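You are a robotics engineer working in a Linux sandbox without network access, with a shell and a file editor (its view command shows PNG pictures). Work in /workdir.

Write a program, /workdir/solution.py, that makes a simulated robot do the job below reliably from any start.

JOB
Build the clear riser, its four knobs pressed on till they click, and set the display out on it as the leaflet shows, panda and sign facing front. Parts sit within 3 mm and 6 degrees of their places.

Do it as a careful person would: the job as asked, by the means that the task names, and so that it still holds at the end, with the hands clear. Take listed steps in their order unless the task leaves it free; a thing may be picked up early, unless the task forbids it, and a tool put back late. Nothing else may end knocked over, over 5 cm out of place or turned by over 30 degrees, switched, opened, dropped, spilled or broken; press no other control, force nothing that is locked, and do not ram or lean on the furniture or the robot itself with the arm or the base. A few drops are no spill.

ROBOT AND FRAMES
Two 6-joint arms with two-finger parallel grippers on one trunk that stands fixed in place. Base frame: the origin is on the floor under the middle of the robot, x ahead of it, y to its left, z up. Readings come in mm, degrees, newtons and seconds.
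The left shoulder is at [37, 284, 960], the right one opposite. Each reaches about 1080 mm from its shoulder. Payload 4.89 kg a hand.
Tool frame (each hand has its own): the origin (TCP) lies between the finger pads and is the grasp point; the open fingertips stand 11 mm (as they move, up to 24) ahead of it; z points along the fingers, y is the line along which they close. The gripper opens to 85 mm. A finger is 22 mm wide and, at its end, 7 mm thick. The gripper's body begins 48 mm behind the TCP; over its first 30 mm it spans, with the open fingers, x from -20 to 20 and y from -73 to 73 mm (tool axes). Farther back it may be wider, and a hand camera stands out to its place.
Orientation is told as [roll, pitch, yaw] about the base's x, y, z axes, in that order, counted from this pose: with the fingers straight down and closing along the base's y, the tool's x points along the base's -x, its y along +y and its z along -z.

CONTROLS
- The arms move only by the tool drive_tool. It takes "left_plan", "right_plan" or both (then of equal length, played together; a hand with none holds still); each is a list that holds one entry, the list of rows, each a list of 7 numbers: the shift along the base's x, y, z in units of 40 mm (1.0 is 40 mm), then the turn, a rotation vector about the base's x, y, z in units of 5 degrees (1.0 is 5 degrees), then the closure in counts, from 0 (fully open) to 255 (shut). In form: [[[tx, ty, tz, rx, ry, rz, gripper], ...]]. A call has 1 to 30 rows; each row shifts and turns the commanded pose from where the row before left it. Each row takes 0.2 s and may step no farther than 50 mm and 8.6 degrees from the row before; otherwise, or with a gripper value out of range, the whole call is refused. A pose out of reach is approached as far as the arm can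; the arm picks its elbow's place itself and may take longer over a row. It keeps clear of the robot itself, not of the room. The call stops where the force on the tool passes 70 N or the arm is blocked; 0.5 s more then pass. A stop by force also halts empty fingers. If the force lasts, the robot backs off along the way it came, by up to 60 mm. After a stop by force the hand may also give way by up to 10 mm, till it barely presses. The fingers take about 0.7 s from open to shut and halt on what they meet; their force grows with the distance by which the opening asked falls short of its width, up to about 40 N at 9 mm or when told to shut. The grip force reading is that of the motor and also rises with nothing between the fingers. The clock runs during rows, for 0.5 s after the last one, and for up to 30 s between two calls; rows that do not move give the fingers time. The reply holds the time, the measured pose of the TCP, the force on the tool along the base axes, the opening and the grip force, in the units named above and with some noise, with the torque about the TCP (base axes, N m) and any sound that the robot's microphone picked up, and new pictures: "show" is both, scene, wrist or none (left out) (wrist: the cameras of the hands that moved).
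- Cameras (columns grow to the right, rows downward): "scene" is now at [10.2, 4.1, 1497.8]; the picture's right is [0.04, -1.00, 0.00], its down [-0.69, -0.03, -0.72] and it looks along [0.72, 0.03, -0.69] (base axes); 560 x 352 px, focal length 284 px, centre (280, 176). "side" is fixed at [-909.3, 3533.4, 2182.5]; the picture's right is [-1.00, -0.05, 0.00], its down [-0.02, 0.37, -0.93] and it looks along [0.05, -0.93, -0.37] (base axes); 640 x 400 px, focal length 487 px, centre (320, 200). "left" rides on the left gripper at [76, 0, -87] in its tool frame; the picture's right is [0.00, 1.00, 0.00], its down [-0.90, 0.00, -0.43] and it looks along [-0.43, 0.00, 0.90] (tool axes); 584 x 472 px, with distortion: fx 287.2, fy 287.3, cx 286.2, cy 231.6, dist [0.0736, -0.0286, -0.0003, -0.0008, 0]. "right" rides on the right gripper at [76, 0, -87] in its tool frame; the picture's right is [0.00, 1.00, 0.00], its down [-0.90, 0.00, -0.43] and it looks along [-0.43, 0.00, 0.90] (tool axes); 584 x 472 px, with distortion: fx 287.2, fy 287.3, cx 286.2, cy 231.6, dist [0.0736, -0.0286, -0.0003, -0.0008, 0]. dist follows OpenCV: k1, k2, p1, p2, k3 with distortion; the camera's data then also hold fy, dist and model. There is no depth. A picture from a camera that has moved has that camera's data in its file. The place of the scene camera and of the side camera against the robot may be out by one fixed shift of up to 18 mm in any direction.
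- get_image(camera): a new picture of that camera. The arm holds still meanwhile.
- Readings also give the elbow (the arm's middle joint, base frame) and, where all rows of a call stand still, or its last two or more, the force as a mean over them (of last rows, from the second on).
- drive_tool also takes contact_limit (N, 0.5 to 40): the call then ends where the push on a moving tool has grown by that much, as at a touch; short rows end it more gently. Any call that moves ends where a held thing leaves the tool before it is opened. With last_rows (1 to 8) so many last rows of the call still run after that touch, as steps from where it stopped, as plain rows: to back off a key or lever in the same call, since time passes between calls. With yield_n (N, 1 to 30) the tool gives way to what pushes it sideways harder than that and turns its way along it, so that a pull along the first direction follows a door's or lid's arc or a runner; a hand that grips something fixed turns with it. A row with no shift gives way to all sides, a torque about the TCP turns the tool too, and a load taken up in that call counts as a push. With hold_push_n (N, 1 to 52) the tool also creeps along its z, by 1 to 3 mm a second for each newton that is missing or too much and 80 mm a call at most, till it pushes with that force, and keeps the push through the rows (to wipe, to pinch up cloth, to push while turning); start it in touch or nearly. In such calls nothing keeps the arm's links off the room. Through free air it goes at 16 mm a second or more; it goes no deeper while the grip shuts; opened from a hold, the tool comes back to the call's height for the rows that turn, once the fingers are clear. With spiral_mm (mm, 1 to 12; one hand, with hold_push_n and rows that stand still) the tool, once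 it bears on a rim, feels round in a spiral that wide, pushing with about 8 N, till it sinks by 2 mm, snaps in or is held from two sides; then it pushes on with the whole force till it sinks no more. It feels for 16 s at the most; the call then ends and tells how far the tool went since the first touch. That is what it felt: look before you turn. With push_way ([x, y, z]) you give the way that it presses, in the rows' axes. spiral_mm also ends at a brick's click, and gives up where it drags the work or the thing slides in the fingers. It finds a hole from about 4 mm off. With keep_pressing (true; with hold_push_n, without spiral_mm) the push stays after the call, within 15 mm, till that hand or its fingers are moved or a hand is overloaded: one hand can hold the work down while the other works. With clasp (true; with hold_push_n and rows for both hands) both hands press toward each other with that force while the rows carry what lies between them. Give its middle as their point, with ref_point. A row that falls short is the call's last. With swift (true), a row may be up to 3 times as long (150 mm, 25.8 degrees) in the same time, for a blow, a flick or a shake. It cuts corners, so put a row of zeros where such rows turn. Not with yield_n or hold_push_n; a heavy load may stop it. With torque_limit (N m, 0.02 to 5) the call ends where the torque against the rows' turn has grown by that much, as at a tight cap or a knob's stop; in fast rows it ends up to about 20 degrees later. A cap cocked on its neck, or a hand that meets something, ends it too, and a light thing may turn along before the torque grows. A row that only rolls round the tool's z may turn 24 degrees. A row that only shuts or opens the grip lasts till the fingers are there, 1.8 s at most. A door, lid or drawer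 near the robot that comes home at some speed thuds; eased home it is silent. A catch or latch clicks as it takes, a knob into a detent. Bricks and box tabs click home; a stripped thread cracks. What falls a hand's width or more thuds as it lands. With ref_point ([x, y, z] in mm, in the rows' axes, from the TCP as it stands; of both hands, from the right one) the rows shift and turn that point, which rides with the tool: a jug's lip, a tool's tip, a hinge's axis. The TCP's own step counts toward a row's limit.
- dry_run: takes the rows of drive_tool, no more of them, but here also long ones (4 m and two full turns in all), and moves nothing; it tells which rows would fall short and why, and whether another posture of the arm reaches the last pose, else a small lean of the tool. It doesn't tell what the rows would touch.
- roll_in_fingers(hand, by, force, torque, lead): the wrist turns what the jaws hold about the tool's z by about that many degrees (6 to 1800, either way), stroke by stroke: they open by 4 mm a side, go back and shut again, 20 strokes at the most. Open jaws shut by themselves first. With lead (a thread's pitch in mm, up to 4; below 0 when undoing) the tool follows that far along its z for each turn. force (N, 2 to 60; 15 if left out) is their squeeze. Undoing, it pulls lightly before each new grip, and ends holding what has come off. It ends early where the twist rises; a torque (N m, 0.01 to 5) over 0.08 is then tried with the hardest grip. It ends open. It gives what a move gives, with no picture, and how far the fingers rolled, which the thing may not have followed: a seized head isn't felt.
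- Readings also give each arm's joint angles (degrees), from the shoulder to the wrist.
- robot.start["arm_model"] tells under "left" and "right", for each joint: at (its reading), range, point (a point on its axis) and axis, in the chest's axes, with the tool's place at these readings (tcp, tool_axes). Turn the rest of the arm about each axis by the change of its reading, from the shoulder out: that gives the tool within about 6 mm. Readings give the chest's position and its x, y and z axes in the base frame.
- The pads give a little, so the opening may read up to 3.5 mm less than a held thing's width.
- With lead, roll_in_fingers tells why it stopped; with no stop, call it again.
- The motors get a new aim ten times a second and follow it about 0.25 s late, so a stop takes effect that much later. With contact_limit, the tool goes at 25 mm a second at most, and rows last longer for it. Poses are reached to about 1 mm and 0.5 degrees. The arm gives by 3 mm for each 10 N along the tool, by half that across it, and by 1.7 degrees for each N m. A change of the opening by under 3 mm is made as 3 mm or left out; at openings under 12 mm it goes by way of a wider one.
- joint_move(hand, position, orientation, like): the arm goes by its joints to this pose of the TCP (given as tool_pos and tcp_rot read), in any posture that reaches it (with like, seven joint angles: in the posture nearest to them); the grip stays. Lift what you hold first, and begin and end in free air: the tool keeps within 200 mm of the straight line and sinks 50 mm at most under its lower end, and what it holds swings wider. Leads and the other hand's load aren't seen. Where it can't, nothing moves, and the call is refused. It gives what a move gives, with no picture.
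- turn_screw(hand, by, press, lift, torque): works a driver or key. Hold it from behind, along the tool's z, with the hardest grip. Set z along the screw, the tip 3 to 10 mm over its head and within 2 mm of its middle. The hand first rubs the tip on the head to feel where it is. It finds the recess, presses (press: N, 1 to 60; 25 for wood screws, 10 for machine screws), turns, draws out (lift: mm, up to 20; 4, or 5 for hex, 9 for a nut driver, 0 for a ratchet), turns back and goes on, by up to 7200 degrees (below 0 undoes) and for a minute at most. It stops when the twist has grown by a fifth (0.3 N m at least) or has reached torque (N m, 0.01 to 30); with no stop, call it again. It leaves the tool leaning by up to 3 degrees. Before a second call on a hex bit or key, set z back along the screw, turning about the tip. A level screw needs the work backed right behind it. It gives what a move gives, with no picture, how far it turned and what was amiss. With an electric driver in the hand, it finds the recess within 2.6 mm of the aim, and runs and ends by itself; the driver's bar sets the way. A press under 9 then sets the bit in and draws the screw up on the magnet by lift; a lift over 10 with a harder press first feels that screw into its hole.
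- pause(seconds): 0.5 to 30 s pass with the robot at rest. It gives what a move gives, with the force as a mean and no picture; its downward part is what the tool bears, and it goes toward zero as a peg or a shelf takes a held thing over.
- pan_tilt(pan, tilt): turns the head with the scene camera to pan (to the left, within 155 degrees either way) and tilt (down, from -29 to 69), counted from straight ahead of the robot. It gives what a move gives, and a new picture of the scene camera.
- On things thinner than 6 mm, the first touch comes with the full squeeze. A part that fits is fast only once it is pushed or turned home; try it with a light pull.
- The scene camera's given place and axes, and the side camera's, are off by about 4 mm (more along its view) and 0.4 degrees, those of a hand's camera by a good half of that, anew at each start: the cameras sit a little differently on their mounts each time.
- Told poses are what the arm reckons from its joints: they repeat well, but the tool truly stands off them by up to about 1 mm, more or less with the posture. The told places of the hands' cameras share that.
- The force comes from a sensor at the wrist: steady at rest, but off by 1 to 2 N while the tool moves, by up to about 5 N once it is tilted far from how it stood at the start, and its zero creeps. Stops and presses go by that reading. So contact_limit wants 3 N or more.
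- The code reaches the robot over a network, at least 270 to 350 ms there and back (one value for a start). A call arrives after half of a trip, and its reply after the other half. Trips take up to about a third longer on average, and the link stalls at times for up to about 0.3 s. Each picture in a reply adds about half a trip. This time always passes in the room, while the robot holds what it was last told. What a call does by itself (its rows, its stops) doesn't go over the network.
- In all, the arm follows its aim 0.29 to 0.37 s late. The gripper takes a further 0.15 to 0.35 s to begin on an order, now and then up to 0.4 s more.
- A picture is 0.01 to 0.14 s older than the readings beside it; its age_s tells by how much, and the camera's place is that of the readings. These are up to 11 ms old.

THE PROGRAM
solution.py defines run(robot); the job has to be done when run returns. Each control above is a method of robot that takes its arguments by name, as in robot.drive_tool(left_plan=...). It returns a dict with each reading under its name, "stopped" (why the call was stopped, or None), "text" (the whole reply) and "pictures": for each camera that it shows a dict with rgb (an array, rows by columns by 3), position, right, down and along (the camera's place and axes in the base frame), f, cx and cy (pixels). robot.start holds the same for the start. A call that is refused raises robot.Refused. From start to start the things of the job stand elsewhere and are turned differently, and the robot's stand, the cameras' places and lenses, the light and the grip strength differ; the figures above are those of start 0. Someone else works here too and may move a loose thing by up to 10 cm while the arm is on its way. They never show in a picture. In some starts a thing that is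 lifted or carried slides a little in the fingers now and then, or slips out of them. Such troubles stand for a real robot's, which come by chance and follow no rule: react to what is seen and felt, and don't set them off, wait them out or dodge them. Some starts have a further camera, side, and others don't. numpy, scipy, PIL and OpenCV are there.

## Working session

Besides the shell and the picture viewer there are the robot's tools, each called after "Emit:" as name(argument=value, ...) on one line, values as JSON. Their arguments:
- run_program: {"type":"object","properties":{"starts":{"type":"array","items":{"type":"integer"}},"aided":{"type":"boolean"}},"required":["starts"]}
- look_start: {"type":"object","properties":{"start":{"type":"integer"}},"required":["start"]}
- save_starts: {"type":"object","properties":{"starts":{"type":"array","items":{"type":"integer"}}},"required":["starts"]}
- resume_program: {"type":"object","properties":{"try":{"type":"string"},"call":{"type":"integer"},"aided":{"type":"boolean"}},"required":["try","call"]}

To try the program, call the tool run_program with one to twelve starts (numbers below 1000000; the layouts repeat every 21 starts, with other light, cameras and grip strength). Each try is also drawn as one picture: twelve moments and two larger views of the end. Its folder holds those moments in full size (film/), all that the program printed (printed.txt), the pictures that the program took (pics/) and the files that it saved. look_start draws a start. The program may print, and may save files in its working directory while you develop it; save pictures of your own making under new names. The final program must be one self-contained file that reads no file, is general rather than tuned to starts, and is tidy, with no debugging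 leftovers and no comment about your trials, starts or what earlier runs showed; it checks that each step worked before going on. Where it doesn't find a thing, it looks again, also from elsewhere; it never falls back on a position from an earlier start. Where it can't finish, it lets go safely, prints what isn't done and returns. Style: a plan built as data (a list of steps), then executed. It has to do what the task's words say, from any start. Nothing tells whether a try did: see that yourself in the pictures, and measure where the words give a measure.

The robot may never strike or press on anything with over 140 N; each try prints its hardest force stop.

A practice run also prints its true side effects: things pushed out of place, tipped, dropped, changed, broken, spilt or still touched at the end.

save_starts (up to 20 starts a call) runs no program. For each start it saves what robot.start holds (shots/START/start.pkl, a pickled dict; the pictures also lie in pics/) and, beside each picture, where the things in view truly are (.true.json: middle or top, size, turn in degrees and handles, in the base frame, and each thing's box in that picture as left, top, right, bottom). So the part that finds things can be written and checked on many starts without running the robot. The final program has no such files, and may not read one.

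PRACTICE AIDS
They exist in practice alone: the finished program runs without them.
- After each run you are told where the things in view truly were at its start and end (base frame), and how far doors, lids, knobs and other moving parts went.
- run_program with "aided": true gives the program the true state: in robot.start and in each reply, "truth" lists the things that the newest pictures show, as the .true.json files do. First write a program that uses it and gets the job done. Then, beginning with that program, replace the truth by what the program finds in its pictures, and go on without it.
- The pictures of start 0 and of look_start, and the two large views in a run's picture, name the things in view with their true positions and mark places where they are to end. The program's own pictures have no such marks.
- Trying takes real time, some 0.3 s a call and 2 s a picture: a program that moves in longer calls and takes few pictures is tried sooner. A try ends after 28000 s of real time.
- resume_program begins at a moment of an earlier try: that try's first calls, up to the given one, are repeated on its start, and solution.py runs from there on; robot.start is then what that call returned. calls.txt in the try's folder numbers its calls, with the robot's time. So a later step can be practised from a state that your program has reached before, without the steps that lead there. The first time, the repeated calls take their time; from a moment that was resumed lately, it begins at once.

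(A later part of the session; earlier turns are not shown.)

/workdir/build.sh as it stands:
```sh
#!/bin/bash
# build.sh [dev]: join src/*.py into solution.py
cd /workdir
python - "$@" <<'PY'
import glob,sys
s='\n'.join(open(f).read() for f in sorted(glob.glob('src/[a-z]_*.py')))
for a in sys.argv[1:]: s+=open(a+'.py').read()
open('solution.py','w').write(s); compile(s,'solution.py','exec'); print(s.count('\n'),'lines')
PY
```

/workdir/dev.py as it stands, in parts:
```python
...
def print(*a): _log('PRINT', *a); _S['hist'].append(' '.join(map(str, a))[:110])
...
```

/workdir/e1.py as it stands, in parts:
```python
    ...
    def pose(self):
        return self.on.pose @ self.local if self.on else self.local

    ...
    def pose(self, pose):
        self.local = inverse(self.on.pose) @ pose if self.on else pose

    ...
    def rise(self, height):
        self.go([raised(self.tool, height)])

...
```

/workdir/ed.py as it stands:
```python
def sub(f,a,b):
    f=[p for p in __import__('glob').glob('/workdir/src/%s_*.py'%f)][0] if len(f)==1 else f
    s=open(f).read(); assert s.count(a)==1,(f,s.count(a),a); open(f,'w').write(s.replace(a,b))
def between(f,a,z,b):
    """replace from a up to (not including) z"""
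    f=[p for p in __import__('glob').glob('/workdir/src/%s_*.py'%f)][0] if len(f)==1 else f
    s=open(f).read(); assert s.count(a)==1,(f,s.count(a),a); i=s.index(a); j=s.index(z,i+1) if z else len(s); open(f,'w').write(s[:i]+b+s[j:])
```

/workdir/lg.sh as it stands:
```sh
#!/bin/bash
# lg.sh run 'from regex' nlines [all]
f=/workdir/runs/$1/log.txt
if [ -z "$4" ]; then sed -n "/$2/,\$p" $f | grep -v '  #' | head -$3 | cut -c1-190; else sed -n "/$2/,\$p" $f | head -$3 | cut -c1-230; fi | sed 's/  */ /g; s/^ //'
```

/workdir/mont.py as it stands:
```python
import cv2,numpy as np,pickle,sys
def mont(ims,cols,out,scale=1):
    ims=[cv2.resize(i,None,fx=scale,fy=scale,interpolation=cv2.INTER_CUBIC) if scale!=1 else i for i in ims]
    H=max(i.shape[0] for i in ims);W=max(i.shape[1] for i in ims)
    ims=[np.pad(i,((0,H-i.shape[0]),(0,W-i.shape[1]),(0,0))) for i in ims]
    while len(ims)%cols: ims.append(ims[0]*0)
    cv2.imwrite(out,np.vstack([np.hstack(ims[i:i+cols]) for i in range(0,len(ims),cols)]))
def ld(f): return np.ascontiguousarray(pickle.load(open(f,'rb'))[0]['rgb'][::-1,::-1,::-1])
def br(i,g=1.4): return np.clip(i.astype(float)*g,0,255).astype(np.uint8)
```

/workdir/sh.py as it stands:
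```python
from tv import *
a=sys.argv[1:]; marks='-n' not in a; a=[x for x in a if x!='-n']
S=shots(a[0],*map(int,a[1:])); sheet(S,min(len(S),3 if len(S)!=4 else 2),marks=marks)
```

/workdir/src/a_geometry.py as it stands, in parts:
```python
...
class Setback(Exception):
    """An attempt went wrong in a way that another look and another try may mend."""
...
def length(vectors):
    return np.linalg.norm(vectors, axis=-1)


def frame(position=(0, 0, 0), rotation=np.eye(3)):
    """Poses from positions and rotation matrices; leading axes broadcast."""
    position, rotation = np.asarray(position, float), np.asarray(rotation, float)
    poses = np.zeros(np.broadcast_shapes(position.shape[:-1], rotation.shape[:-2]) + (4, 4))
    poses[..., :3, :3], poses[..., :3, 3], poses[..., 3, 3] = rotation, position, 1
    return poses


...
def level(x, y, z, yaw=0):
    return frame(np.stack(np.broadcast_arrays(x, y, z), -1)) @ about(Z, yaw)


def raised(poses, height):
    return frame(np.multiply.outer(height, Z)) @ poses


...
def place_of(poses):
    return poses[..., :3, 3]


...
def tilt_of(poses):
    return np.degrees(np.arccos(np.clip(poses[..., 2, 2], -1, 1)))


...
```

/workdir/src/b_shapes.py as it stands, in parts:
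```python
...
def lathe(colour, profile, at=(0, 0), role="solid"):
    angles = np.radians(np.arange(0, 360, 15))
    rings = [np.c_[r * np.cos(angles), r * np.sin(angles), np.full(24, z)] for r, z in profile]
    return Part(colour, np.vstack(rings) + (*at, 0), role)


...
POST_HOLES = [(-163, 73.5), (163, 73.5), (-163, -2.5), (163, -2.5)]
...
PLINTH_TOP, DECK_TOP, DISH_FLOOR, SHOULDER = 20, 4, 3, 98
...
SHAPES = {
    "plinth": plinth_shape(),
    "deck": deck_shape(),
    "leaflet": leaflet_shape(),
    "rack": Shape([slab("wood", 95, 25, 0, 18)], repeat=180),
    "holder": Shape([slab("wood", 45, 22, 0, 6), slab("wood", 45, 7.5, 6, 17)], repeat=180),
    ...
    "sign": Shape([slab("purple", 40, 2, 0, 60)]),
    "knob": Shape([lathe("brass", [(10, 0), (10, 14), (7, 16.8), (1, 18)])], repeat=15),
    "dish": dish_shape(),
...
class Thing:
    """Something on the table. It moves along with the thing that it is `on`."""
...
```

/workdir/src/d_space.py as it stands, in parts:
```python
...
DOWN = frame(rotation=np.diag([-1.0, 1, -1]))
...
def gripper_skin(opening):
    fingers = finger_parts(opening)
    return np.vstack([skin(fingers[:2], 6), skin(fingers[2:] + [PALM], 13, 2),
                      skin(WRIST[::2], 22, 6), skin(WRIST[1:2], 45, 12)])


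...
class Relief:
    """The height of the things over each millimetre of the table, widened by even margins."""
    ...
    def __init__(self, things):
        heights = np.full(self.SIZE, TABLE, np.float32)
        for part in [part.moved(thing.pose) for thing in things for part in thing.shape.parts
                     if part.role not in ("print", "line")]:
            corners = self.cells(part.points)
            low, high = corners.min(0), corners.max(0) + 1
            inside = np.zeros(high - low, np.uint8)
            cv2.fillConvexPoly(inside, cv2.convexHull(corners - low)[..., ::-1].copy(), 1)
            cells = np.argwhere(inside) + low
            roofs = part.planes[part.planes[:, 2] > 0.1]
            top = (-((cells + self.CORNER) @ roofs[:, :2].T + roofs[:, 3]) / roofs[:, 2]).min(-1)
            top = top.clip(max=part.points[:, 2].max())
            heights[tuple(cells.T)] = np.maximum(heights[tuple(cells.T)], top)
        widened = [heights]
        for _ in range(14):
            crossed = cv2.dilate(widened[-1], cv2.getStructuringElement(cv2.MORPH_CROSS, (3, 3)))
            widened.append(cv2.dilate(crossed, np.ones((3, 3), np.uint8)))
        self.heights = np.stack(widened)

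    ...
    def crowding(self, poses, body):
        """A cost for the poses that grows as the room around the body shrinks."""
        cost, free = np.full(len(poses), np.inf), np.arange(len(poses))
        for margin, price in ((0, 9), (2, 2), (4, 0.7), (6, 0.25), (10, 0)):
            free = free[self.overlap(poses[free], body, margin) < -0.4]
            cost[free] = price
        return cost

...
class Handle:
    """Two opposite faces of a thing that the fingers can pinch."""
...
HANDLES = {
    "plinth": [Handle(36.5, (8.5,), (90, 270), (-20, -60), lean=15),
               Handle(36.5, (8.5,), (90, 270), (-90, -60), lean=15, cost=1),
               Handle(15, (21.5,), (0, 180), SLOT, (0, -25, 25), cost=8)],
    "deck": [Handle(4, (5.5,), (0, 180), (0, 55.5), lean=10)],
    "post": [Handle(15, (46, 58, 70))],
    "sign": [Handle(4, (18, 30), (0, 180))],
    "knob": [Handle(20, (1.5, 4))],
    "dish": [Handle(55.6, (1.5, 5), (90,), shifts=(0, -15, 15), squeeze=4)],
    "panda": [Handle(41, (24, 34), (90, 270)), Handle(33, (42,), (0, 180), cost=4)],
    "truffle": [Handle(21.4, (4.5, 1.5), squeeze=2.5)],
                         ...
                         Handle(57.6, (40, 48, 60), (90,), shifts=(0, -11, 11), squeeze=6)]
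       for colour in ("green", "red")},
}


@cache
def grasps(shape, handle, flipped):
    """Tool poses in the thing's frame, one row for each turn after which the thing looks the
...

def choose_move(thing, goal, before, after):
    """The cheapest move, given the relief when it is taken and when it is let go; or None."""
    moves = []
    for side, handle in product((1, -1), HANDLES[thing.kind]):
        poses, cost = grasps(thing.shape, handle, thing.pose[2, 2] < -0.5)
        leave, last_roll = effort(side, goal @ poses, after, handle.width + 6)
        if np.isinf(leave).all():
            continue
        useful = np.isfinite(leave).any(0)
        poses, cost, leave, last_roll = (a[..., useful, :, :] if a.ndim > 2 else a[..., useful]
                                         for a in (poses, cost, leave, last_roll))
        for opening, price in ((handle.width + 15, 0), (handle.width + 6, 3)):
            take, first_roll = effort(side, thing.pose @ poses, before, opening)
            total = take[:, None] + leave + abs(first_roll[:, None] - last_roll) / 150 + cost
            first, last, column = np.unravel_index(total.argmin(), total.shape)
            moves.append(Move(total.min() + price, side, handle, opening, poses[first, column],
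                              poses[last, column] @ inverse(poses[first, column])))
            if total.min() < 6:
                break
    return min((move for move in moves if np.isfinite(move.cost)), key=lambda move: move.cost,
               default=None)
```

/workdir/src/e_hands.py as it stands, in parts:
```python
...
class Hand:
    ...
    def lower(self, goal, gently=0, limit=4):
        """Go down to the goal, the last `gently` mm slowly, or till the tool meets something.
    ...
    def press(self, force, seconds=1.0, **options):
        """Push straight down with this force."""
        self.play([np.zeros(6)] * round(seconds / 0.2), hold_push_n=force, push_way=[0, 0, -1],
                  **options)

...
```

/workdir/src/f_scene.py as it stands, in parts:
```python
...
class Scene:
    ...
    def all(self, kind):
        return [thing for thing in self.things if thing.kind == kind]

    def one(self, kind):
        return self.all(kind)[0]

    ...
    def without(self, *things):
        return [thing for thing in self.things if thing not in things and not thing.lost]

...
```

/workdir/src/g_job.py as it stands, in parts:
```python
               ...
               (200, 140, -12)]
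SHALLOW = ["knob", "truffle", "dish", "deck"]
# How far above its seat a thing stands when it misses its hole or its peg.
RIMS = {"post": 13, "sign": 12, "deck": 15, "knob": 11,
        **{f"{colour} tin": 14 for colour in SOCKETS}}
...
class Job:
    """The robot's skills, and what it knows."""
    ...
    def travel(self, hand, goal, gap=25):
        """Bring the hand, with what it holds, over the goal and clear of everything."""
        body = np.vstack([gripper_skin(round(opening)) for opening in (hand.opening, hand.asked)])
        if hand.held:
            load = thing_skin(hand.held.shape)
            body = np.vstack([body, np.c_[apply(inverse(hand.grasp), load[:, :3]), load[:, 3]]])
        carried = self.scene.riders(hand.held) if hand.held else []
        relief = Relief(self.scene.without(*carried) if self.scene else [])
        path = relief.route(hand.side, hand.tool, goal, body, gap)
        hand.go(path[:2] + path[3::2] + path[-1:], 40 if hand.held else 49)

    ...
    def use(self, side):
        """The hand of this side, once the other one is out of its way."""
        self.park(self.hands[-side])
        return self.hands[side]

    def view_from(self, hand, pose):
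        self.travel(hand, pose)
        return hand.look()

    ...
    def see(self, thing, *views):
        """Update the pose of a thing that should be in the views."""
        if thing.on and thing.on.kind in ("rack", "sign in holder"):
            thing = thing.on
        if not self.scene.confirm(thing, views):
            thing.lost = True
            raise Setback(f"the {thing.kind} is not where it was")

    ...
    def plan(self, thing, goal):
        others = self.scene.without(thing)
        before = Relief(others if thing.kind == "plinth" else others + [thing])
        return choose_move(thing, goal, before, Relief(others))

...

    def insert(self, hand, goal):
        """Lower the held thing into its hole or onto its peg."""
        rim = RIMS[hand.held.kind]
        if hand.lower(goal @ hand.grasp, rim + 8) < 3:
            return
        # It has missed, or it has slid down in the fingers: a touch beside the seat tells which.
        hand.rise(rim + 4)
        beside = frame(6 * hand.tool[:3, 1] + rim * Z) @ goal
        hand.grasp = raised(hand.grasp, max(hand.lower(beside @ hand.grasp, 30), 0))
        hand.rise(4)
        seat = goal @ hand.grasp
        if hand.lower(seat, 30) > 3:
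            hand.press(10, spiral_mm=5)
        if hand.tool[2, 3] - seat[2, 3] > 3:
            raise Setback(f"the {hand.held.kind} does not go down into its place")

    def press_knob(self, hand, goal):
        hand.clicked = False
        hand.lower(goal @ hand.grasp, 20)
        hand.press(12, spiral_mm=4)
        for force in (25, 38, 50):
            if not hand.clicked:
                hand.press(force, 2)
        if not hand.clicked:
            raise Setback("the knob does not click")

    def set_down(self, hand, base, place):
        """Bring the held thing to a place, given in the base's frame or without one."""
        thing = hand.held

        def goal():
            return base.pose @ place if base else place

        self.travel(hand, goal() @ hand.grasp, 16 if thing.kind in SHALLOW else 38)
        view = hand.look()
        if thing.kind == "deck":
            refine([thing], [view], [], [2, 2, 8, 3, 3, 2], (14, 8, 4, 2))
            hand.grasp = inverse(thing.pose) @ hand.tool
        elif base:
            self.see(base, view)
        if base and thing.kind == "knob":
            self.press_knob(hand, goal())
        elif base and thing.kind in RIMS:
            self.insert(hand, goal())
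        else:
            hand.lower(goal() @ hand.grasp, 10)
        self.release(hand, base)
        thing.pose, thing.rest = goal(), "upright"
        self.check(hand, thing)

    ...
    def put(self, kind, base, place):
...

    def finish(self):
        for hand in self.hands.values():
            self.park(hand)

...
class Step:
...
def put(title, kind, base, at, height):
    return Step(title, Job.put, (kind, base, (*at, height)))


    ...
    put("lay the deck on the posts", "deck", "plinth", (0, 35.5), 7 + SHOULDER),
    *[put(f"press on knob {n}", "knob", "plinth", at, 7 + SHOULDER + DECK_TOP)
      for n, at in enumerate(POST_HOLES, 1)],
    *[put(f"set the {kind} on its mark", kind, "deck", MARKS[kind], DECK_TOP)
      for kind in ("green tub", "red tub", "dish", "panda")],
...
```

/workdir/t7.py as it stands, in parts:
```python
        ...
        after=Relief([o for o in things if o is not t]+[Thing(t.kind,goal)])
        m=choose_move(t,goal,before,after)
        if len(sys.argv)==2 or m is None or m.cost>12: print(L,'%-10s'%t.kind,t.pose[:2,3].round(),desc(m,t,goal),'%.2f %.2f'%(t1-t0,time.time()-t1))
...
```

View /workdir/v/a.png

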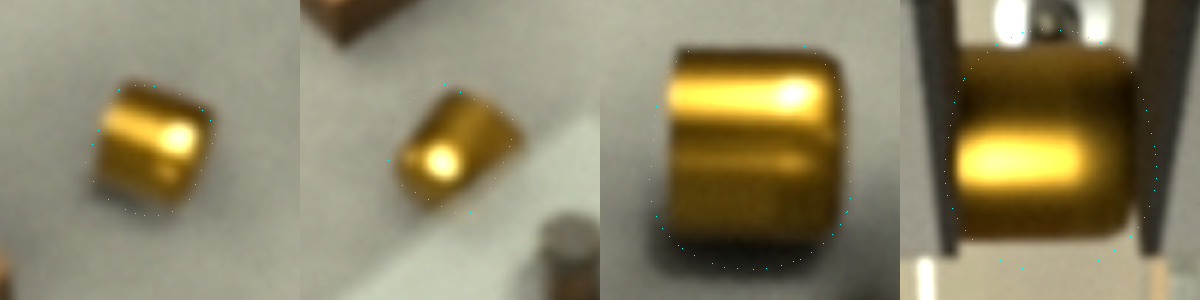

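```bash
cd /workdir && python - <<'E'
from ed import *
between('g','    def insert','    def set_down','''    def insert(self, hand, goal):
        """Lower the held thing into its hole or onto its peg."""
        rim = RIMS[hand.held.kind]

        def home():
            return hand.tool[2, 3] - (goal @ hand.grasp)[2, 3] < 3

        def sink():
            hand.lower(goal @ hand.grasp, rim + 8)
            if not home():
                hand.press(8)
            return home()

        if sink():
            return
        # It has missed, or it has slid down in the fingers: a touch beside the seat tells which.
        hand.rise(rim + 6)
        beside = frame(6 * hand.tool[:3, 1] + rim * Z) @ goal
        hand.grasp = raised(hand.grasp, max(hand.lower(beside @ hand.grasp, 45), 0))
        hand.rise(6)
        if not sink():
            hand.press(10, spiral_mm=5)
        if not home():
            raise Setback(f"the {hand.held.kind} does not go down into its place")

''')
sub('g','''        if base and thing.kind == "knob":
            self.press_knob(hand, goal())
        elif base and thing.kind in RIMS:''','''        if base and thing.kind in RIMS:''')
sub('g','''    def finish(self):''','''    def press_knob(self, at):
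        plinth = self.scene.one("plinth")
        knob = min(self.scene.all("knob"), key=lambda knob: length(place_of(knob.local) - at))
        relief = Relief(self.scene.without(knob))
        move = choose_move(knob, knob.pose, relief, relief, [KNOB_TOP])
        hand = self.use(move.side)
        hand.asked, hand.clicked = 0, False
        self.see(plinth, self.view_from(hand, knob.pose @ move.grasp))
        if abs(hand.lower(raised(knob.pose @ move.grasp, -6), 14) - 6) > 4:
            raise Setback("the fingertips do not bear on the knob")
        for force in (20, 35, 50):
            if not hand.clicked:
                hand.press(force, 2)
        hand.press(2, 2)
        self.travel(hand, hand.tool)

    def finish(self):''')
sub('g','''    *[put(f"press on knob {n}", "knob", "plinth", at, 7 + SHOULDER + DECK_TOP)
      for n, at in enumerate(POST_HOLES, 1)],
''','''    *[put(f"set knob {n} on its post", "knob", "plinth", at, LOOSE_KNOB)
      for n, at in enumerate(POST_HOLES, 1)],
    *[Step(f"press knob {n} till it clicks", Job.press_knob, ((*at, LOOSE_KNOB),))
      for n, at in enumerate(POST_HOLES, 1)],
''')
sub('g','"knob": 11,','"knob": 8.5,')
sub('g','SHALLOW = [','LOOSE_KNOB = 7 + SHOULDER + DECK_TOP + 2.4\nSHALLOW = [')
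sub('g','40 if hand.held else 49','20 if hand.held else 49')
sub('g','return choose_move(thing, goal, before, Relief(others))','return choose_move(thing, goal, before, Relief(others), HANDLES[thing.kind])')
sub('d','def choose_move(thing, goal, before, after):','def choose_move(thing, goal, before, after, handles):')
sub('d','product((1, -1), HANDLES[thing.kind])','product((1, -1), handles)')
sub('d','"knob": [Handle(20, (1.5, 4))],','"knob": [Handle(19.8, (2, 4), squeeze=3)],')
sub('d','''       for colour in ("green", "red")},
}
''','''       for colour in ("green", "red")},
}
KNOB_TOP = Handle(0, (18,))
''')
sub('b','lathe("brass", [(10, 0), (10, 14), (7, 16.8), (1, 18)])','lathe("brass", [(10, 0), (10, 14), (9, 16.3), (7, 17.5), (1, 18)])')
sub('g','range(14)','range(20)')
sub('t7.py','before,after)','before,after,HANDLES[t.kind])')
E
python - <<'E'
from tv import *
for h in HANDLES['panda']:
    p,c=grasps(SHAPES['panda'],h,False); print(h.width,p.shape, np.unique(np.round(tilt_of(p[0]@DOWN))))
    th=Thing('panda',level(800,-300,740,0)); r=Relief([th])
    for o in (15,6): print(r.crowding(th.pose@p[0][tilt_of(p[0]@DOWN)<1],gripper_skin(round(h.width+o))))
E
./build.sh dev
```

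```text
41 (1, 132, 4, 4) [ 0.  5. 10. 15. 20. 25. 30. 35. 40. 45. 50. 55.]
[0.7 0.2 0.7 0.2]
[9. 9. 9. 9.]
33 (1, 66, 4, 4) [ 0.  5. 10. 15. 20. 25. 30. 35. 40. 45. 50. 55.]
[0.2 0.2]
[9. 9.]
1642 lines
```

```bash
cd /workdir && python - <<'E'
from ed import *
sub('d','"panda": [Handle(41, (24, 34), (90, 270)), Handle(33, (42,), (0, 180), cost=4)],','"panda": [Handle(38, (24, 34), (0, 180), (0, 1.5)), Handle(41, (24, 34), (90, 270), cost=1)],')
E
./build.sh dev
```

```text
1642 lines
```

Emit:
run_program(starts=[0,3,5,7], aided=true)

```text
start 0: the program ran to its end; ended at 985 s after 362 calls; force stops 0; side effects: none; picture: runs/013_start0/film.png
truly, at the start (base frame, mm): riser plinth middle [903.0, 40.0, 756.0], turned -91.0 degrees; riser post middle [956.0, 454.0, 801.0], turned -89.0 degrees; riser post middle [956.0, 406.0, 801.0], turned -89.0 degrees; riser post middle [957.0, 358.0, 801.0], turned -89.0 degrees; riser post middle [958.0, 310.0, 801.0], turned -89.0 degrees; clear riser deck middle [688.0, 64.0, 755.0], turned 97.0 degrees; small cocoa tub middle [789.0, -239.0, 784.0], turned -104.0 degrees; small cocoa tub middle [968.0, -341.0, 784.0], turned 11.0 degrees; panda ornament middle [854.0, -469.0, 780.0], turned 110.0 degrees; oblong sweet dish middle [653.0, -201.0, 750.0], turned 82.0 degrees; foil truffle middle [660.0, -376.0, 750.0], turned 139.0 degrees; foil truffle middle [856.0, -224.0, 750.0], turned 96.0 degrees; foil truffle middle [882.0, -393.0, 750.0], turned -79.0 degrees; roast sample tin middle [784.0, 308.0, 771.0], turned -175.0 degrees; roast sample tin middle [787.0, 554.0, 771.0], turned 82.0 degrees; roast sample tin middle [705.0, 303.0, 771.0], turned 136.0 degrees
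truly, at the end (base frame, mm): riser plinth middle [797.0, 50.0, 756.0], turned -90.0 degrees; riser post middle [795.0, -113.0, 803.0], turned -132.0 degrees; riser post middle [795.0, 213.0, 803.0], turned -105.0 degrees; riser post middle [870.0, -113.0, 803.0], turned -150.0 degrees; riser post middle [870.0, 213.0, 803.0], turned -90.0 degrees; clear riser deck middle [832.0, 51.0, 860.0], turned -90.0 degrees; small cocoa tub middle [827.0, 162.0, 894.0], turned -90.0 degrees; small cocoa tub middle [828.0, 93.0, 894.0], turned 90.0 degrees; panda ornament middle [829.0, 23.0, 890.0], turned -93.0 degrees; oblong sweet dish middle [831.0, -55.0, 860.0], turned 90.0 degrees; roast sample tin middle [738.0, 175.0, 777.0], turned 170.0 degrees; roast sample tin middle [737.0, 105.0, 777.0], turned 52.0 degrees; roast sample tin middle [737.0, 35.0, 777.0], turned 121.0 degrees; cocoa sign middle [737.0, -59.0, 790.0], turned -90.0 degrees; riser knob middle [870.0, 213.0, 859.0], turned -34.0 degrees; riser knob middle [795.0, 213.0, 859.0], turned -135.0 degrees
0 setbacks; ['The riser is built and the display is set out.']

start 3: the program ran to its end; ended at 1230 s after 496 calls; force stops 0; side effects: rd sweet0 on the floor; picture: runs/013_start3/film.png
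truly, at the start (base frame, mm): riser plinth middle [879.0, -37.0, 756.0], turned -87.0 degrees; riser post middle [910.0, 385.0, 801.0], turned -84.0 degrees; riser post middle [915.0, 337.0, 801.0], turned -84.0 degrees; riser post middle [920.0, 289.0, 801.0], turned -84.0 degrees; riser post middle [926.0, 242.0, 801.0], turned -84.0 degrees; clear riser deck middle [690.0, -37.0, 755.0], turned -90.0 degrees; small cocoa tub middle [1060.0, -173.0, 784.0], turned 88.0 degrees; small cocoa tub middle [933.0, -379.0, 784.0], turned 168.0 degrees; panda ornament middle [743.0, -440.0, 780.0], turned -159.0 degrees; oblong sweet dish middle [846.0, -343.0, 750.0], turned -179.0 degrees; foil truffle middle [811.0, -425.0, 750.0], turned -88.0 degrees; foil truffle middle [1017.0, -425.0, 750.0], turned 54.0 degrees; foil truffle middle [673.0, -436.0, 750.0], turned -13.0 degrees; roast sample tin middle [703.0, 196.0, 771.0], turned 15.0 degrees; roast sample tin middle [707.0, 341.0, 771.0], turned 28.0 degrees; roast sample tin middle [995.0, 249.0, 771.0], turned 15.0 degrees
truly, at the end (base frame, mm): riser plinth middle [805.0, -39.0, 756.0], turned -89.0 degrees; riser post middle [804.0, -202.0, 803.0], turned -134.0 degrees; riser post middle [801.0, 123.0, 803.0], turned -104.0 degrees; riser post middle [880.0, -201.0, 803.0], turned -164.0 degrees; riser post middle [876.0, 124.0, 803.0], turned -89.0 degrees; clear riser deck middle [840.0, -39.0, 860.0], turned -89.0 degrees; small cocoa tub middle [835.0, 74.0, 894.0], turned 91.0 degrees; small cocoa tub middle [836.0, 4.0, 894.0], turned -90.0 degrees; panda ornament middle [838.0, -67.0, 890.0], turned -90.0 degrees; oblong sweet dish middle [650.0, -562.0, 750.0], turned -64.0 degrees;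 foil truffle middle [461.0, -443.0, 10.0], turned -135.0 degrees; foil truffle middle [669.0, -435.0, 750.0], turned -14.0 degrees; roast sample tin middle [743.0, 86.0, 777.0], turned -2.0 degrees; roast sample tin middle [744.0, 15.0, 777.0], turned -2.0 degrees; roast sample tin middle [745.0, -54.0, 777.0], turned -31.0 degrees; cocoa sign middle [746.0, -151.0, 790.0], turned -89.0 degrees
22 setbacks; ['Stopped: too many attempts. Not done: lay truffle 2 in the dish; lay truffle 3 in the dish; move the hands cle']

start 5: the program ran to its end; ended at 1334 s after 481 calls; force stops 0; side effects: rd knob0 is still touched; picture: runs/013_start5/film.png
truly, at the start (base frame, mm): riser plinth middle [873.0, -53.0, 756.0], turned -88.0 degrees; riser post middle [926.0, 346.0, 801.0], turned -94.0 degrees; riser post middle [923.0, 298.0, 801.0], turned -94.0 degrees; riser post middle [920.0, 251.0, 801.0], turned -94.0 degrees; riser post middle [917.0, 203.0, 801.0], turned -94.0 degrees; clear riser deck middle [685.0, -33.0, 755.0], turned -89.0 degrees; small cocoa tub middle [977.0, -318.0, 784.0], turned 6.0 degrees; small cocoa tub middle [677.0, -525.0, 784.0], turned -95.0 degrees; panda ornament middle [833.0, -313.0, 780.0], turned 145.0 degrees; oblong sweet dish middle [946.0, -425.0, 750.0], turned -15.0 degrees; foil truffle middle [1023.0, -213.0, 750.0], turned 121.0 degrees; foil truffle middle [693.0, -262.0, 750.0], turned 57.0 degrees; foil truffle middle [875.0, -454.0, 750.0], turned -3.0 degrees; roast sample tin middle [763.0, 355.0, 771.0], turned 117.0 degrees; roast sample tin middle [697.0, 335.0, 771.0], turned -49.0 degrees; roast sample tin middle [1003.0, 240.0, 771.0], turned -119.0 degrees
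truly, at the end (base frame, mm): riser plinth middle [806.0, -49.0, 756.0], turned -89.0 degrees; riser post middle [803.0, -212.0, 804.0], turned -135.0 degrees; riser post middle [801.0, 115.0, 804.0], turned -107.0 degrees; riser post middle [878.0, -210.0, 804.0], turned -166.0 degrees; riser post middle [877.0, 115.0, 804.0], turned -104.0 degrees; clear riser deck middle [838.0, -47.0, 860.0], turned -90.0 degrees; small cocoa tub middle [977.0, -318.0, 784.0], turned 6.0 degrees; small cocoa tub middle [677.0, -525.0, 784.0], turned -95.0 degrees; panda ornament middle [833.0, -313.0, 780.0], turned 145.0 degrees; oblong sweet dish middle [946.0, -425.0, 750.0], turned -15.0 degrees; foil truffle middle [693.0, -262.0, 750.0], turned 57.0 degrees; roast sample tin middle [746.0, 74.0, 777.0], turned 104.0 degrees; roast sample tin middle [746.0, 4.0, 777.0], turned -79.0 degrees; roast sample tin middle [747.0, -66.0, 777.0], turned -148.0 degrees; cocoa sign middle [747.0, -160.0, 790.0], turned -89.0 degrees; riser knob middle [875.0, -210.0, 870.0], turned -84.0 degrees
20 setbacks; ['Stopped: too many attempts. Not done: set knob 2 on its post; set knob 3 on its post; set knob 4 on its post; ']

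start 7: the program ran to its end; ended at 818 s after 304 calls; force stops 0; side effects: none; picture: runs/013_start7/film.png
truly, at the start (base frame, mm): riser plinth middle [865.0, -21.0, 756.0], turned -91.0 degrees; riser post middle [902.0, 451.0, 801.0], turned -87.0 degrees; riser post middle [904.0, 403.0, 801.0], turned -87.0 degrees; riser post middle [907.0, 355.0, 801.0], turned -87.0 degrees; riser post middle [909.0, 307.0, 801.0], turned -87.0 degrees; clear riser deck middle [678.0, 46.0, 755.0], turned -94.0 degrees; small cocoa tub middle [788.0, -397.0, 784.0], turned -48.0 degrees; small cocoa tub middle [656.0, -419.0, 784.0], turned -171.0 degrees; panda ornament middle [871.0, -351.0, 780.0], turned 104.0 degrees; oblong sweet dish middle [1058.0, -297.0, 750.0], turned 175.0 degrees; foil truffle middle [943.0, -277.0, 750.0], turned -143.0 degrees; foil truffle middle [1013.0, -386.0, 750.0], turned -180.0 degrees; foil truffle middle [912.0, -417.0, 750.0], turned -93.0 degrees; roast sample tin middle [694.0, 343.0, 771.0], turned 82.0 degrees; roast sample tin middle [696.0, 276.0, 771.0], turned -31.0 degrees; roast sample tin middle [807.0, 493.0, 771.0], turned -12.0 degrees
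truly, at the end (base frame, mm): riser plinth middle [865.0, -21.0, 756.0], turned -91.0 degrees; riser post middle [902.0, 451.0, 801.0], turned -87.0 degrees; riser post middle [904.0, 403.0, 801.0], turned -87.0 degrees; riser post middle [907.0, 355.0, 801.0], turned -87.0 degrees; riser post middle [909.0, 307.0, 801.0], turned -87.0 degrees; clear riser deck middle [678.0, 46.0, 755.0], turned -94.0 degrees; small cocoa tub middle [788.0, -397.0, 784.0], turned -48.0 degrees; small cocoa tub middle [656.0, -419.0, 784.0], turned -171.0 degrees; panda ornament middle [871.0, -351.0, 780.0], turned 104.0 degrees; oblong sweet dish middle [1058.0, -297.0, 750.0], turned 175.0 degrees; roast sample tin middle [694.0, 343.0, 771.0], turned 82.0 degrees; roast sample tin middle [696.0, 276.0, 771.0], turned -31.0 degrees; roast sample tin middle [807.0, 493.0, 771.0], turned -12.0 degrees; cocoa sign middle [650.0, -258.0, 776.0], turned -102.0 degrees; riser knob middle [805.0, 259.0, 749.0], turned -66.0 degrees; riser knob middle [913.0, 247.0, 749.0], turned -62.0 degrees
20 setbacks; ["Stopped: too many attempts. Not done: calibrate the hand cameras; slide the deck to the table's edge; draw the"]
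```

```bash
cd /workdir && ls runs/013_start0/film | tail -4; ./lg.sh 013_start0 'STEP press knob 1' 13 all | cut -c1-170; ./lg.sh 013_start0 'STEP set the green' 200 | grep -v look | cut -c1-135; grep -c click runs/013_start0/log.txt
```

```text
08_545s.png
09_674s.png
10_884s.png
11_985s.png
619.1 STEP press knob 1 till it clicks call 231
624.4 #232 l 13 d [ 75.2 325.9 6.1] g 255 -> [868.9, 214.5, 924.6] F [0.3, 1.2, -0.6] w 0.0 30.3 
624.4 look p064_press_knob_l 
624.4 confirm plinth True n 552 share 0.62 like 0.24 [552, 547] [796.6 50.4 740. ] -90.0 err [-0.5 0.4 0. ] yaw 0.0 tilt 0.0/0 0.3s
626.6 #234 l 2 d [ 1.5 -1.5 0. ] g 255 -> [870.0, 213.2, 924.8] F [0.8, 1.5, -1.4] w 0.0 30.1 
630.4 #235 l 15 d [ 0.4 -0.2 -36.3] g 255 {'contact_limit': 4} -> [871.0, 213.1, 893.9] F [0.4, 1.2, -0.3] w 0.0 30.0 stopped in row 15: TOUCH
633.4 #236 l 10 d [0. 0. 0.] g 255 {'hold_push_n': 20} -> [872.1, 212.2, 892.8] F [-0.5, 0.9, 20.4] w 0.0 30.4 
636.4 #237 l 10 d [0. 0. 0.] g 255 {'hold_push_n': 35} -> [872.5, 212.3, 892.3] F [-0.9, 0.5, 34.3] w 0.0 29.8 heard: snap
639.3 #238 l 10 d [0. 0. 0.] g 255 {'hold_push_n': 50} -> [873.1, 212.1, 891.8] F [-1.5, 0.7, 51.6] w 0.0 29.6 
642.4 #239 l 10 d [0. 0. 0.] g 255 {'hold_push_n': 2} -> [870.9, 212.5, 892.7] F [0.9, 1.3, 2.1] w 0.0 30.4 
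644.4 #240 l 4 d [ 0. 0. 32.4] g 255 -> [871.1, 212.7, 923.8] F [1.2, 0.7, -1.3] w 0.0 29.6 
644.4 STEP press knob 2 till it clicks call 240
649.0 #241 l 16 d [-331.1 307.3 136.2] g 255 -> [539.4, 520.2, 1059.7] F [1.4, 1.0, -0.5] w 0.0 30.4 
733.0 STEP set the green tub on its mark call 270
733.0 plan green tub [ 788.4 -238.9 740. ] -> [827.5 162.6 849. ] L c5.7 w58 o73 | lean 25 roll 22 spare 25 | lean 25 roll 10 spare 193
745.4 confirm green tub True n 124 share 0.44 like 0.48 [123, 124] [ 789.8 -238.2 740. ] 77.2 err [ 0.8 0.8 -0.2] yaw 1.2 tilt 0.0/0 0.
763.5 confirm deck True n 168 share 0.72 like 0.97 [168, 168] [832.4 50.9 845. ] -89.6 err [ 0.4 -0.1 0. ] yaw 0.4 tilt 0.0/0 0.1s
774.0 confirm deck True n 249 share 0.58 like 0.98 [249, 249] [832.5 50.8 845. ] -89.6 err [ 0.5 -0.2 0. ] yaw 0.4 tilt 0.0/0 0.1s
774.0 confirm green tub True n 118 share 0.62 like 0.28 [118, 50] [828.7 161.9 849. ] 90.0 err [ 1.7 -0.1 -1.2] yaw -0.0 tilt 0.0/0 0.1
774.0 STEP set the red tub on its mark call 284
774.0 plan red tub [ 968.6 -341.5 740. ] -> [829.1 93.8 849. ] R c4.9 w46 o61 | lean 15 roll -15 spare 74 | lean 15 roll -68 spare 15 0
785.1 confirm red tub True n 124 share 0.61 like 0.54 [124, 69] [ 967.5 -341.5 740. ] 10.8 err [-0.5 -0.5 -0.2] yaw -0.2 tilt 0.0/0 0.1
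803.8 confirm deck True n 102 share 0.80 like 0.00 [102, 102] [832.2 50.3 845. ] -89.6 err [ 0.2 -0.7 0. ] yaw 0.4 tilt 0.0/0 0.1s
818.7 confirm deck True n 200 share 0.55 like 0.00 [200, 200] [832.1 49.3 845. ] -88.4 err [ 0.1 -1.7 0. ] yaw 1.6 tilt 0.0/0 0.2s
818.7 confirm red tub True n 92 share 0.60 like 0.25 [89, 92] [827.7 93.1 849. ] 92.5 err [-1.3 0.1 -1.2] yaw 2.5 tilt 0.0/0 0.1s
818.7 STEP set the dish on its mark call 299
818.7 plan dish [ 653.1 -200.8 740. ] -> [831.9 -54. 849. ] R c0.3 w56 o71 | lean 0 roll 16 spare 297 | lean 0 roll 15 spare 58 0.4s
825.4 confirm dish True n 132 share 0.88 like 0.97 [132, 132] [ 652.8 -200.9 740. ] 82.9 err [-0.2 0.1 0. ] yaw 0.9 tilt 0.0/0 0.1s
838.7 confirm deck True n 211 share 0.58 like 0.33 [209, 211] [831.7 51.2 845. ] -89.7 err [-0.3 0.2 0. ] yaw 0.3 tilt 0.0/0 0.2s
848.9 confirm deck True n 300 share 0.59 like 0.28 [300, 238] [832. 51.3 845. ] -89.7 err [-0. 0.3 0. ] yaw 0.3 tilt 0.0/0 0.2s
848.9 confirm dish True n 117 share 0.79 like 0.97 [117, 117] [829.7 -51.7 849. ] 90.3 err [-0.3 0.3 -1. ] yaw 0.3 tilt 0.0/0 0.0s
848.9 STEP set the panda on its mark call 311
848.9 plan panda [ 854. -470.3 740. ] -> [829. 23.2 849. ] R c1.6 w38 o53 | lean 5 roll 57 spare 140 | lean 5 roll -70 spare 29 2.1s
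856.2 confirm panda True n 213 share 0.77 like 0.83 [213, 212] [ 853.1 -469. 740. ] 109.9 err [-0.9 0. -0.5] yaw -0.1 tilt 0.0/0 0.2s
875.5 confirm deck True n 168 share 0.43 like 0.10 [168, 64] [832.3 52.1 845. ] -89.9 err [0.3 1.1 0. ] yaw 0.1 tilt 0.0/0 0.2s
886.4 confirm deck True n 365 share 0.46 like 0.17 [365, 309] [831.6 52.1 845. ] -89.4 err [-0.4 1.1 0. ] yaw 0.6 tilt 0.0/0 0.3s
886.4 confirm panda True n 164 share 0.72 like 0.62 [164, 146] [829.1 23.9 849. ] -91.5 err [ 0.1 0.9 -1.5] yaw 1.5 tilt 0.0/0 0.1s
886.4 STEP lay truffle 1 in the dish call 324
886.4 plan truffle [ 855.8 -223.9 740. ] -> [800.8 -51.3 852. ] R c9.3 w21 o36 | lean 0 roll 19 spare 107 | lean 0 roll 17 spare 82 0.6
893.0 confirm truffle True n 38 share 0.97 like 0.77 [38, 38] [ 855. -223.4 740. ] 0.0 err [-1. 0.6 -0.2] yaw -0.0 tilt 0.0/0 0.1s
907.8 confirm dish True n 71 share 0.92 like 0.97 [71, 71] [830. -51.3 849. ] 90.4 err [-0. 0.7 -1. ] yaw 0.4 tilt 0.0/0 0.1s
918.1 confirm dish True n 114 share 0.86 like 0.98 [114, 113] [829.7 -50.9 849. ] 90.4 err [ 0.7 1.1 -1. ] yaw 0.4 tilt 0.0/0 0.1s
918.1 confirm truffle True n 42 share 0.86 like 0.77 [41, 42] [801.2 -51.1 852. ] 15.4 err [ 0.2 0.9 -2.2] yaw -0.0 tilt 0.0/0 0.0s
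918.1 STEP lay truffle 2 in the dish call 336
918.1 plan truffle [ 881.9 -393.2 740. ] -> [829.7 -50.9 852. ] R c9.3 w21 o36 | lean 0 roll 7 spare 104 | lean 0 roll 1 spare 56 0.3s
923.7 confirm truffle True n 41 share 0.80 like 0.75 [40, 41] [ 880.8 -392.3 740. ] 0.0 err [-1.2 0.7 -0.2] yaw 0.0 tilt 0.0/0 0.1s
937.9 confirm dish True n 139 share 0.87 like 0.98 [139, 138] [829.2 -51. 849. ] 90.5 err [ 0.2 1. -1. ] yaw 0.5 tilt 0.0/0 0.1s
948.0 confirm dish True n 169 share 0.80 like 0.97 [165, 169] [829.5 -51.6 849. ] 90.3 err [ 0.5 0.4 -1. ] yaw 0.3 tilt 0.0/0 0.1s
948.0 confirm truffle True n 33 share 0.67 like 0.81 [33, 33] [830.2 -50.9 852. ] 30.3 err [ 0.2 0.1 -2.2] yaw 0.0 tilt 0.0/0 0.0s
948.0 STEP lay truffle 3 in the dish call 348
948.0 plan truffle [ 659.1 -376.3 740. ] -> [858.5 -51.4 852. ] R c9.3 w21 o36 | lean 0 roll 6 spare 329 | lean 0 roll 1 spare 31 0.3s
953.3 confirm truffle True n 46 share 0.90 like 0.73 [46, 46] [ 659. -375.6 740. ] 0.0 err [-1. 0.4 -0.2] yaw -0.0 tilt 0.0/0 0.1s
968.9 confirm dish True n 194 share 0.86 like 0.99 [194, 192] [829.3 -51.5 849. ] 90.3 err [ 0.3 0.5 -1. ] yaw 0.3 tilt 0.0/0 0.1s
979.0 confirm dish True n 203 share 0.70 like 0.97 [203, 198] [830.5 -54.6 849. ] 90.2 err [-0.5 0.4 -1. ] yaw 0.2 tilt 0.0/0 0.1s
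979.0 confirm truffle True n 44 share 0.88 like 0.80 [44, 44] [860.2 -54.7 852. ] 30.2 err [ 0.2 0.3 -2.2] yaw -0.0 tilt 0.0/0 0.0s
979.0 STEP move the hands clear call 361
984.7 PRINT The riser is built and the display is set out.
984.7 END cpu 57 calls 362 pics 88
4
```

```bash
cd /workdir && for r in 3 5 7; do echo "== $r"; grep PRINT runs/013_start$r/log.txt | cut -c1-110 | uniq -f1 -c | head -9; done; grep -E "discover|confirm" runs/013_start7/log.txt | head -24 | sed 's/  */ /g' | cut -c1-140
```

```text
== 3
      1  383.3 PRINT set the yellow tin in its socket: the yellow tin slipped out of the fingers; trying again
      1  961.9 PRINT lay truffle 1 in the dish: the dish is not where it was; trying again
      1  977.9 PRINT lay truffle 2 in the dish: the truffle is not where it was; trying again
     13 1031.9 PRINT lay truffle 2 in the dish: the fingers did not close on the truffle as they should; trying again
      1 1170.6 PRINT lay truffle 2 in the dish: the truffle has moved; trying again
      5 1183.3 PRINT lay truffle 2 in the dish: the fingers did not close on the truffle as they should; trying again
      1 1229.6 PRINT Stopped: too many attempts. Not done: lay truffle 2 in the dish; lay truffle 3 in the dish; move 
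== 5
      1  566.5 PRINT set knob 2 on its post: the knob slipped out of the fingers; trying again
     19  639.2 PRINT set knob 2 on its post: the knob does not go down into its place; trying again
      1 1333.8 PRINT Stopped: too many attempts. Not done: set knob 2 on its post; set knob 3 on its post; set knob 4 
== 7
     20   45.4 PRINT calibrate the hand cameras: the deck is not where it was; trying again
      1  817.9 PRINT Stopped: too many attempts. Not done: calibrate the hand cameras; slide the deck to the table's e
 25.7 discover plinth True upright like 0.70 [864.9 -22.1 740. ] -90.6 0.8s
 25.7 discover rack True upright like 0.90 [906.4 378.4 740. ] 92.4 0.4s
 25.7 discover leaflet True upright like 0.87 [1039.5 223.6 740.5] -80.3 0.8s
 25.7 discover deck True upright like 0.98 [678.5 45.3 740. ] -93.9 1.3s
 25.7 discover red tub True upright like 0.56 [ 652.9 -415.8 740. ] 8.5 0.2s
 25.7 discover green tub True upright like 0.74 [ 785.4 -399.2 740. ] 132.3 0.2s
 25.7 discover yellow tin True upright like 0.78 [694.5 342.3 740. ] 0.0 0.2s
 25.7 discover orange tin True upright like 0.67 [695.9 274.6 740. ] 0.0 0.2s
 25.7 discover blue tin True upright like 0.72 [807.8 492.2 740. ] 0.0 0.2s
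 25.7 discover sign in holder True upright like 0.83 [ 648.9 -257.1 740. ] 78.2 0.3s
 25.7 discover panda True upright like 0.80 [ 870.3 -353. 740. ] 103.9 0.6s
 25.7 discover dish True upright like 0.95 [1059.1 -297.7 740. ] 174.6 0.3s
 25.7 discover truffle True upright like 0.81 [ 911.7 -420.3 740. ] 0.0 0.2s
 25.7 discover truffle True upright like 0.70 [ 943.1 -277.7 740. ] 0.0 0.1s
 25.7 discover truffle True upright like 0.78 [1013. -389.3 740. ] 0.0 0.1s
 25.7 discover knob True upright like 0.73 [913.8 246.3 740. ] 0.0 0.2s
 25.7 discover knob True upright like 0.63 [757.9 320.5 740. ] 0.0 0.2s
 25.7 discover knob True upright like 0.61 [805. 258.2 740. ] 0.0 0.2s
 25.7 discover knob True upright like 0.64 [778. 548. 740.] 0.0 0.2s
 37.1 confirm deck True n 160 share 0.42 like 0.85 [160, 160] [679.1 43.9 740. ] -94.5 err [ 1.1 -2.1 0. ] yaw -0.5 tilt 0.0/0 0.2s
 40.1 confirm deck True n 129 share 0.32 like 0.64 [129, 127] [680.5 43.6 740. ] -93.7 err [ 2.5 -2.4 0. ] yaw 0.3 tilt 0.0/0 0.1s
 45.4 confirm deck False n 115 share 0.29 like 0.56 [110, 115] [680.5 43.6 740. ] -93.7 err [ 2.5 -2.4 0. ] yaw 0.3 tilt 0.0/0 0.1s
 60.1 discover deck True upright like 1.00 [678.9 45.1 740. ] -93.7 err [ 0.9 -0.9 0. ] yaw 0.3 tilt 0.0/0 0.7s
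 70.8 confirm deck True n 176 share 0.46 like 0.86 [174, 176] [679.3 44.4 740. ] -94.4 err [ 1.3 -1.6 0. ] yaw -0.4 tilt 0.0/0 0.1s
```

```bash
cd /workdir && ./lg.sh 013_start0 'STEP lay truffle 3' 18 all | tail -11 | cut -c1-170; echo; ./lg.sh 013_start3 'STEP lay truffle 1' 26 all | cut -c1-170; python sh.py 013_start0 87 88 -n
```

```text
960.5 #353 r 4 d [0. 0. 0.] g 198 -> [659.1, -375.3, 769.4] F [-0.5, 1.5, 0.4] w 21.3 18.0 
967.7 #354 r 30 d [199.3 323.9 147.5] g 198 -> [858.5, -52.2, 916.9] F [-0.3, 0.8, 0.3] w 21.3 17.2 
968.9 #355 r 1 d [0. 0. 0.] g 198 -> [858.5, -52.3, 916.9] F [-0.4, 0.7, 0.3] w 21.3 18.1 
968.9 look p087_set_down_r held err [-0.6 -0.3 -0.7] yaw -0.0 tilt 0.2/0
968.9 confirm dish True n 194 share 0.86 like 0.99 [194, 192] [829.3 -51.5 849. ] 90.3 err [ 0.3 0.5 -1. ] yaw 0.3 tilt 0.0/0 0.1s
971.0 #357 r 2 d [-0.2 1. 0. ] g 198 -> [858.4, -51.1, 916.9] F [-0.4, 0.9, -0.2] w 21.3 17.8 
974.9 #358 r 14 d [ -0.1 -0.2 -37.5] g 198 {'contact_limit': 4} -> [858.1, -51.1, 882.9] F [-0.6, 0.7, 0.7] w 21.3 17.3 stopped in row 14: TOUCH
977.1 #359 r 4 d [0. 0. 0.] g 169 -> [858.1, -51.0, 883.1] F [-0.5, 1.1, 1.0] w 29.1 0.1 
979.0 #360 r 4 d [ 0. 0. 40.9] g 169 -> [857.5, -51.2, 923.9] F [-0.2, 1.2, -0.2] w 29.1 0.0 
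979.0 look p088_check_r 
979.0 confirm dish True n 203 share 0.70 like 0.97 [203, 198] [830.5 -54.6 849. ] 90.2 err [-0.5 0.4 -1. ] yaw 0.2 tilt 0.0/0 0.1s

932.1 STEP lay truffle 1 in the dish call 350
932.1 plan truffle [ 809.8 -424.8 740. ] -> [ 866.1 -142.8 852. ] R c9.3 w21 o36 | lean 0 roll 4 spare 177 | lean 0 roll 10 spare 57 0.4s
938.9 #351 r 22 d [ -29.7 -357.6 -163.4] g 146 -> [808.9, -425.6, 808.2] F [-0.2, 0.5, 0.2] w 36.4 0.0 
938.9 look p083_take_r 
938.9 confirm truffle True n 42 share 0.82 like 0.75 [42, 42] [ 809.7 -424.4 740. ] 0.0 err [-1.3 0.6 -0.2] yaw -0.0 tilt 0.0/0 0.1s
940.9 #353 r 2 d [0.8 1.2 0. ] g 146 -> [810.0, -424.1, 808.1] F [-0.4, 0.5, 0.0] w 36.4 0.1 
943.7 #354 r 9 d [ -0.3 -0.3 -39.3] g 146 {'contact_limit': 6} -> [809.8, -424.1, 768.4] F [0.4, 0.7, 0.7] w 36.4 0.1 
946.0 #355 r 4 d [0. 0. 0.] g 198 -> [809.9, -424.2, 768.7] F [0.0, 0.4, 0.9] w 21.1 17.5 
951.9 #356 r 24 d [ 56.4 281.4 147.4] g 198 -> [866.0, -143.1, 916.2] F [-0.4, 0.2, 0.3] w 21.1 17.1 
951.9 look p084_set_down_r held err [-1.2 -0.2 0.3] yaw -0.0 tilt 0.4/1
951.9 confirm dish True n 103 share 0.92 like 0.99 [102, 103] [ 837.6 -142.8 849. ] -89.3 err [-0.4 0.2 -1. ] yaw -0.3 tilt 0.0/0 0.1s
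954.0 #358 r 2 d [0.7 0.7 0. ] g 198 -> [866.9, -142.7, 916.1] F [-0.6, -0.1, 0.1] w 21.1 17.1 
957.8 #359 r 14 d [ -0.2 0.3 -37.4] g 198 {'contact_limit': 4} -> [867.0, -142.6, 882.8] F [-0.4, 0.7, 1.7] w 21.1 17.2 stopped in row 14: TOUCH
960.0 #360 r 4 d [0. 0. 0.] g 169 -> [866.9, -142.6, 882.8] F [-0.5, 0.7, 0.8] w 27.9 0.0 
961.9 #361 r 4 d [ 0. 0. 44.8] g 169 -> [867.4, -142.8, 927.5] F [-0.3, 0.2, -0.8] w 27.9 0.0 
961.9 look p085_check_r 
961.9 confirm dish False n 43 share 0.24 like 0.32 [43, 31] [ 837.6 -142.8 849. ] -89.3 err [ -0.4 0.2 -46. ] yaw -0.3 tilt 0.0/0 0.1s
961.9 PRINT lay truffle 1 in the dish: the dish is not where it was; trying again
966.0 #363 r 12 d [-83.8 64.3 48.5] g 169 -> [783.0, -78.0, 975.3] F [-0.1, 0.2, -0.5] w 27.9 0.0 
966.0 look p086_search_r 
971.1 #365 r 18 d [ 0.6 -129.1 -31.8] g 169 -> [783.1, -207.6, 943.8] F [0.5, 0.4, -0.7] w 27.9 0.0 
971.1 look p087_search_r 
971.1 discover dish True upright like 0.73 [782.9 -44.5 849. ] 40.9 err [ 16.9 183.5 -59. ] yaw 80.9 tilt 0.0/5 0.3s
971.1 STEP lay truffle 2 in the dish call 366
971.1 plan truffle [ 672.6 -436. 740. ] -> [782.9 -44.5 852. ] R c9.7 w21 o36 | lean 5 roll 32 spare 333 | lean 5 roll 38 spare 111 0.4s
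977.9 #367 r 18 d [-110.9 -228. -134.6] g 146 -> [672.8, -435.7, 809.0] F [-0.1, 0.6, -1.1] w 35.7 0.1 
```

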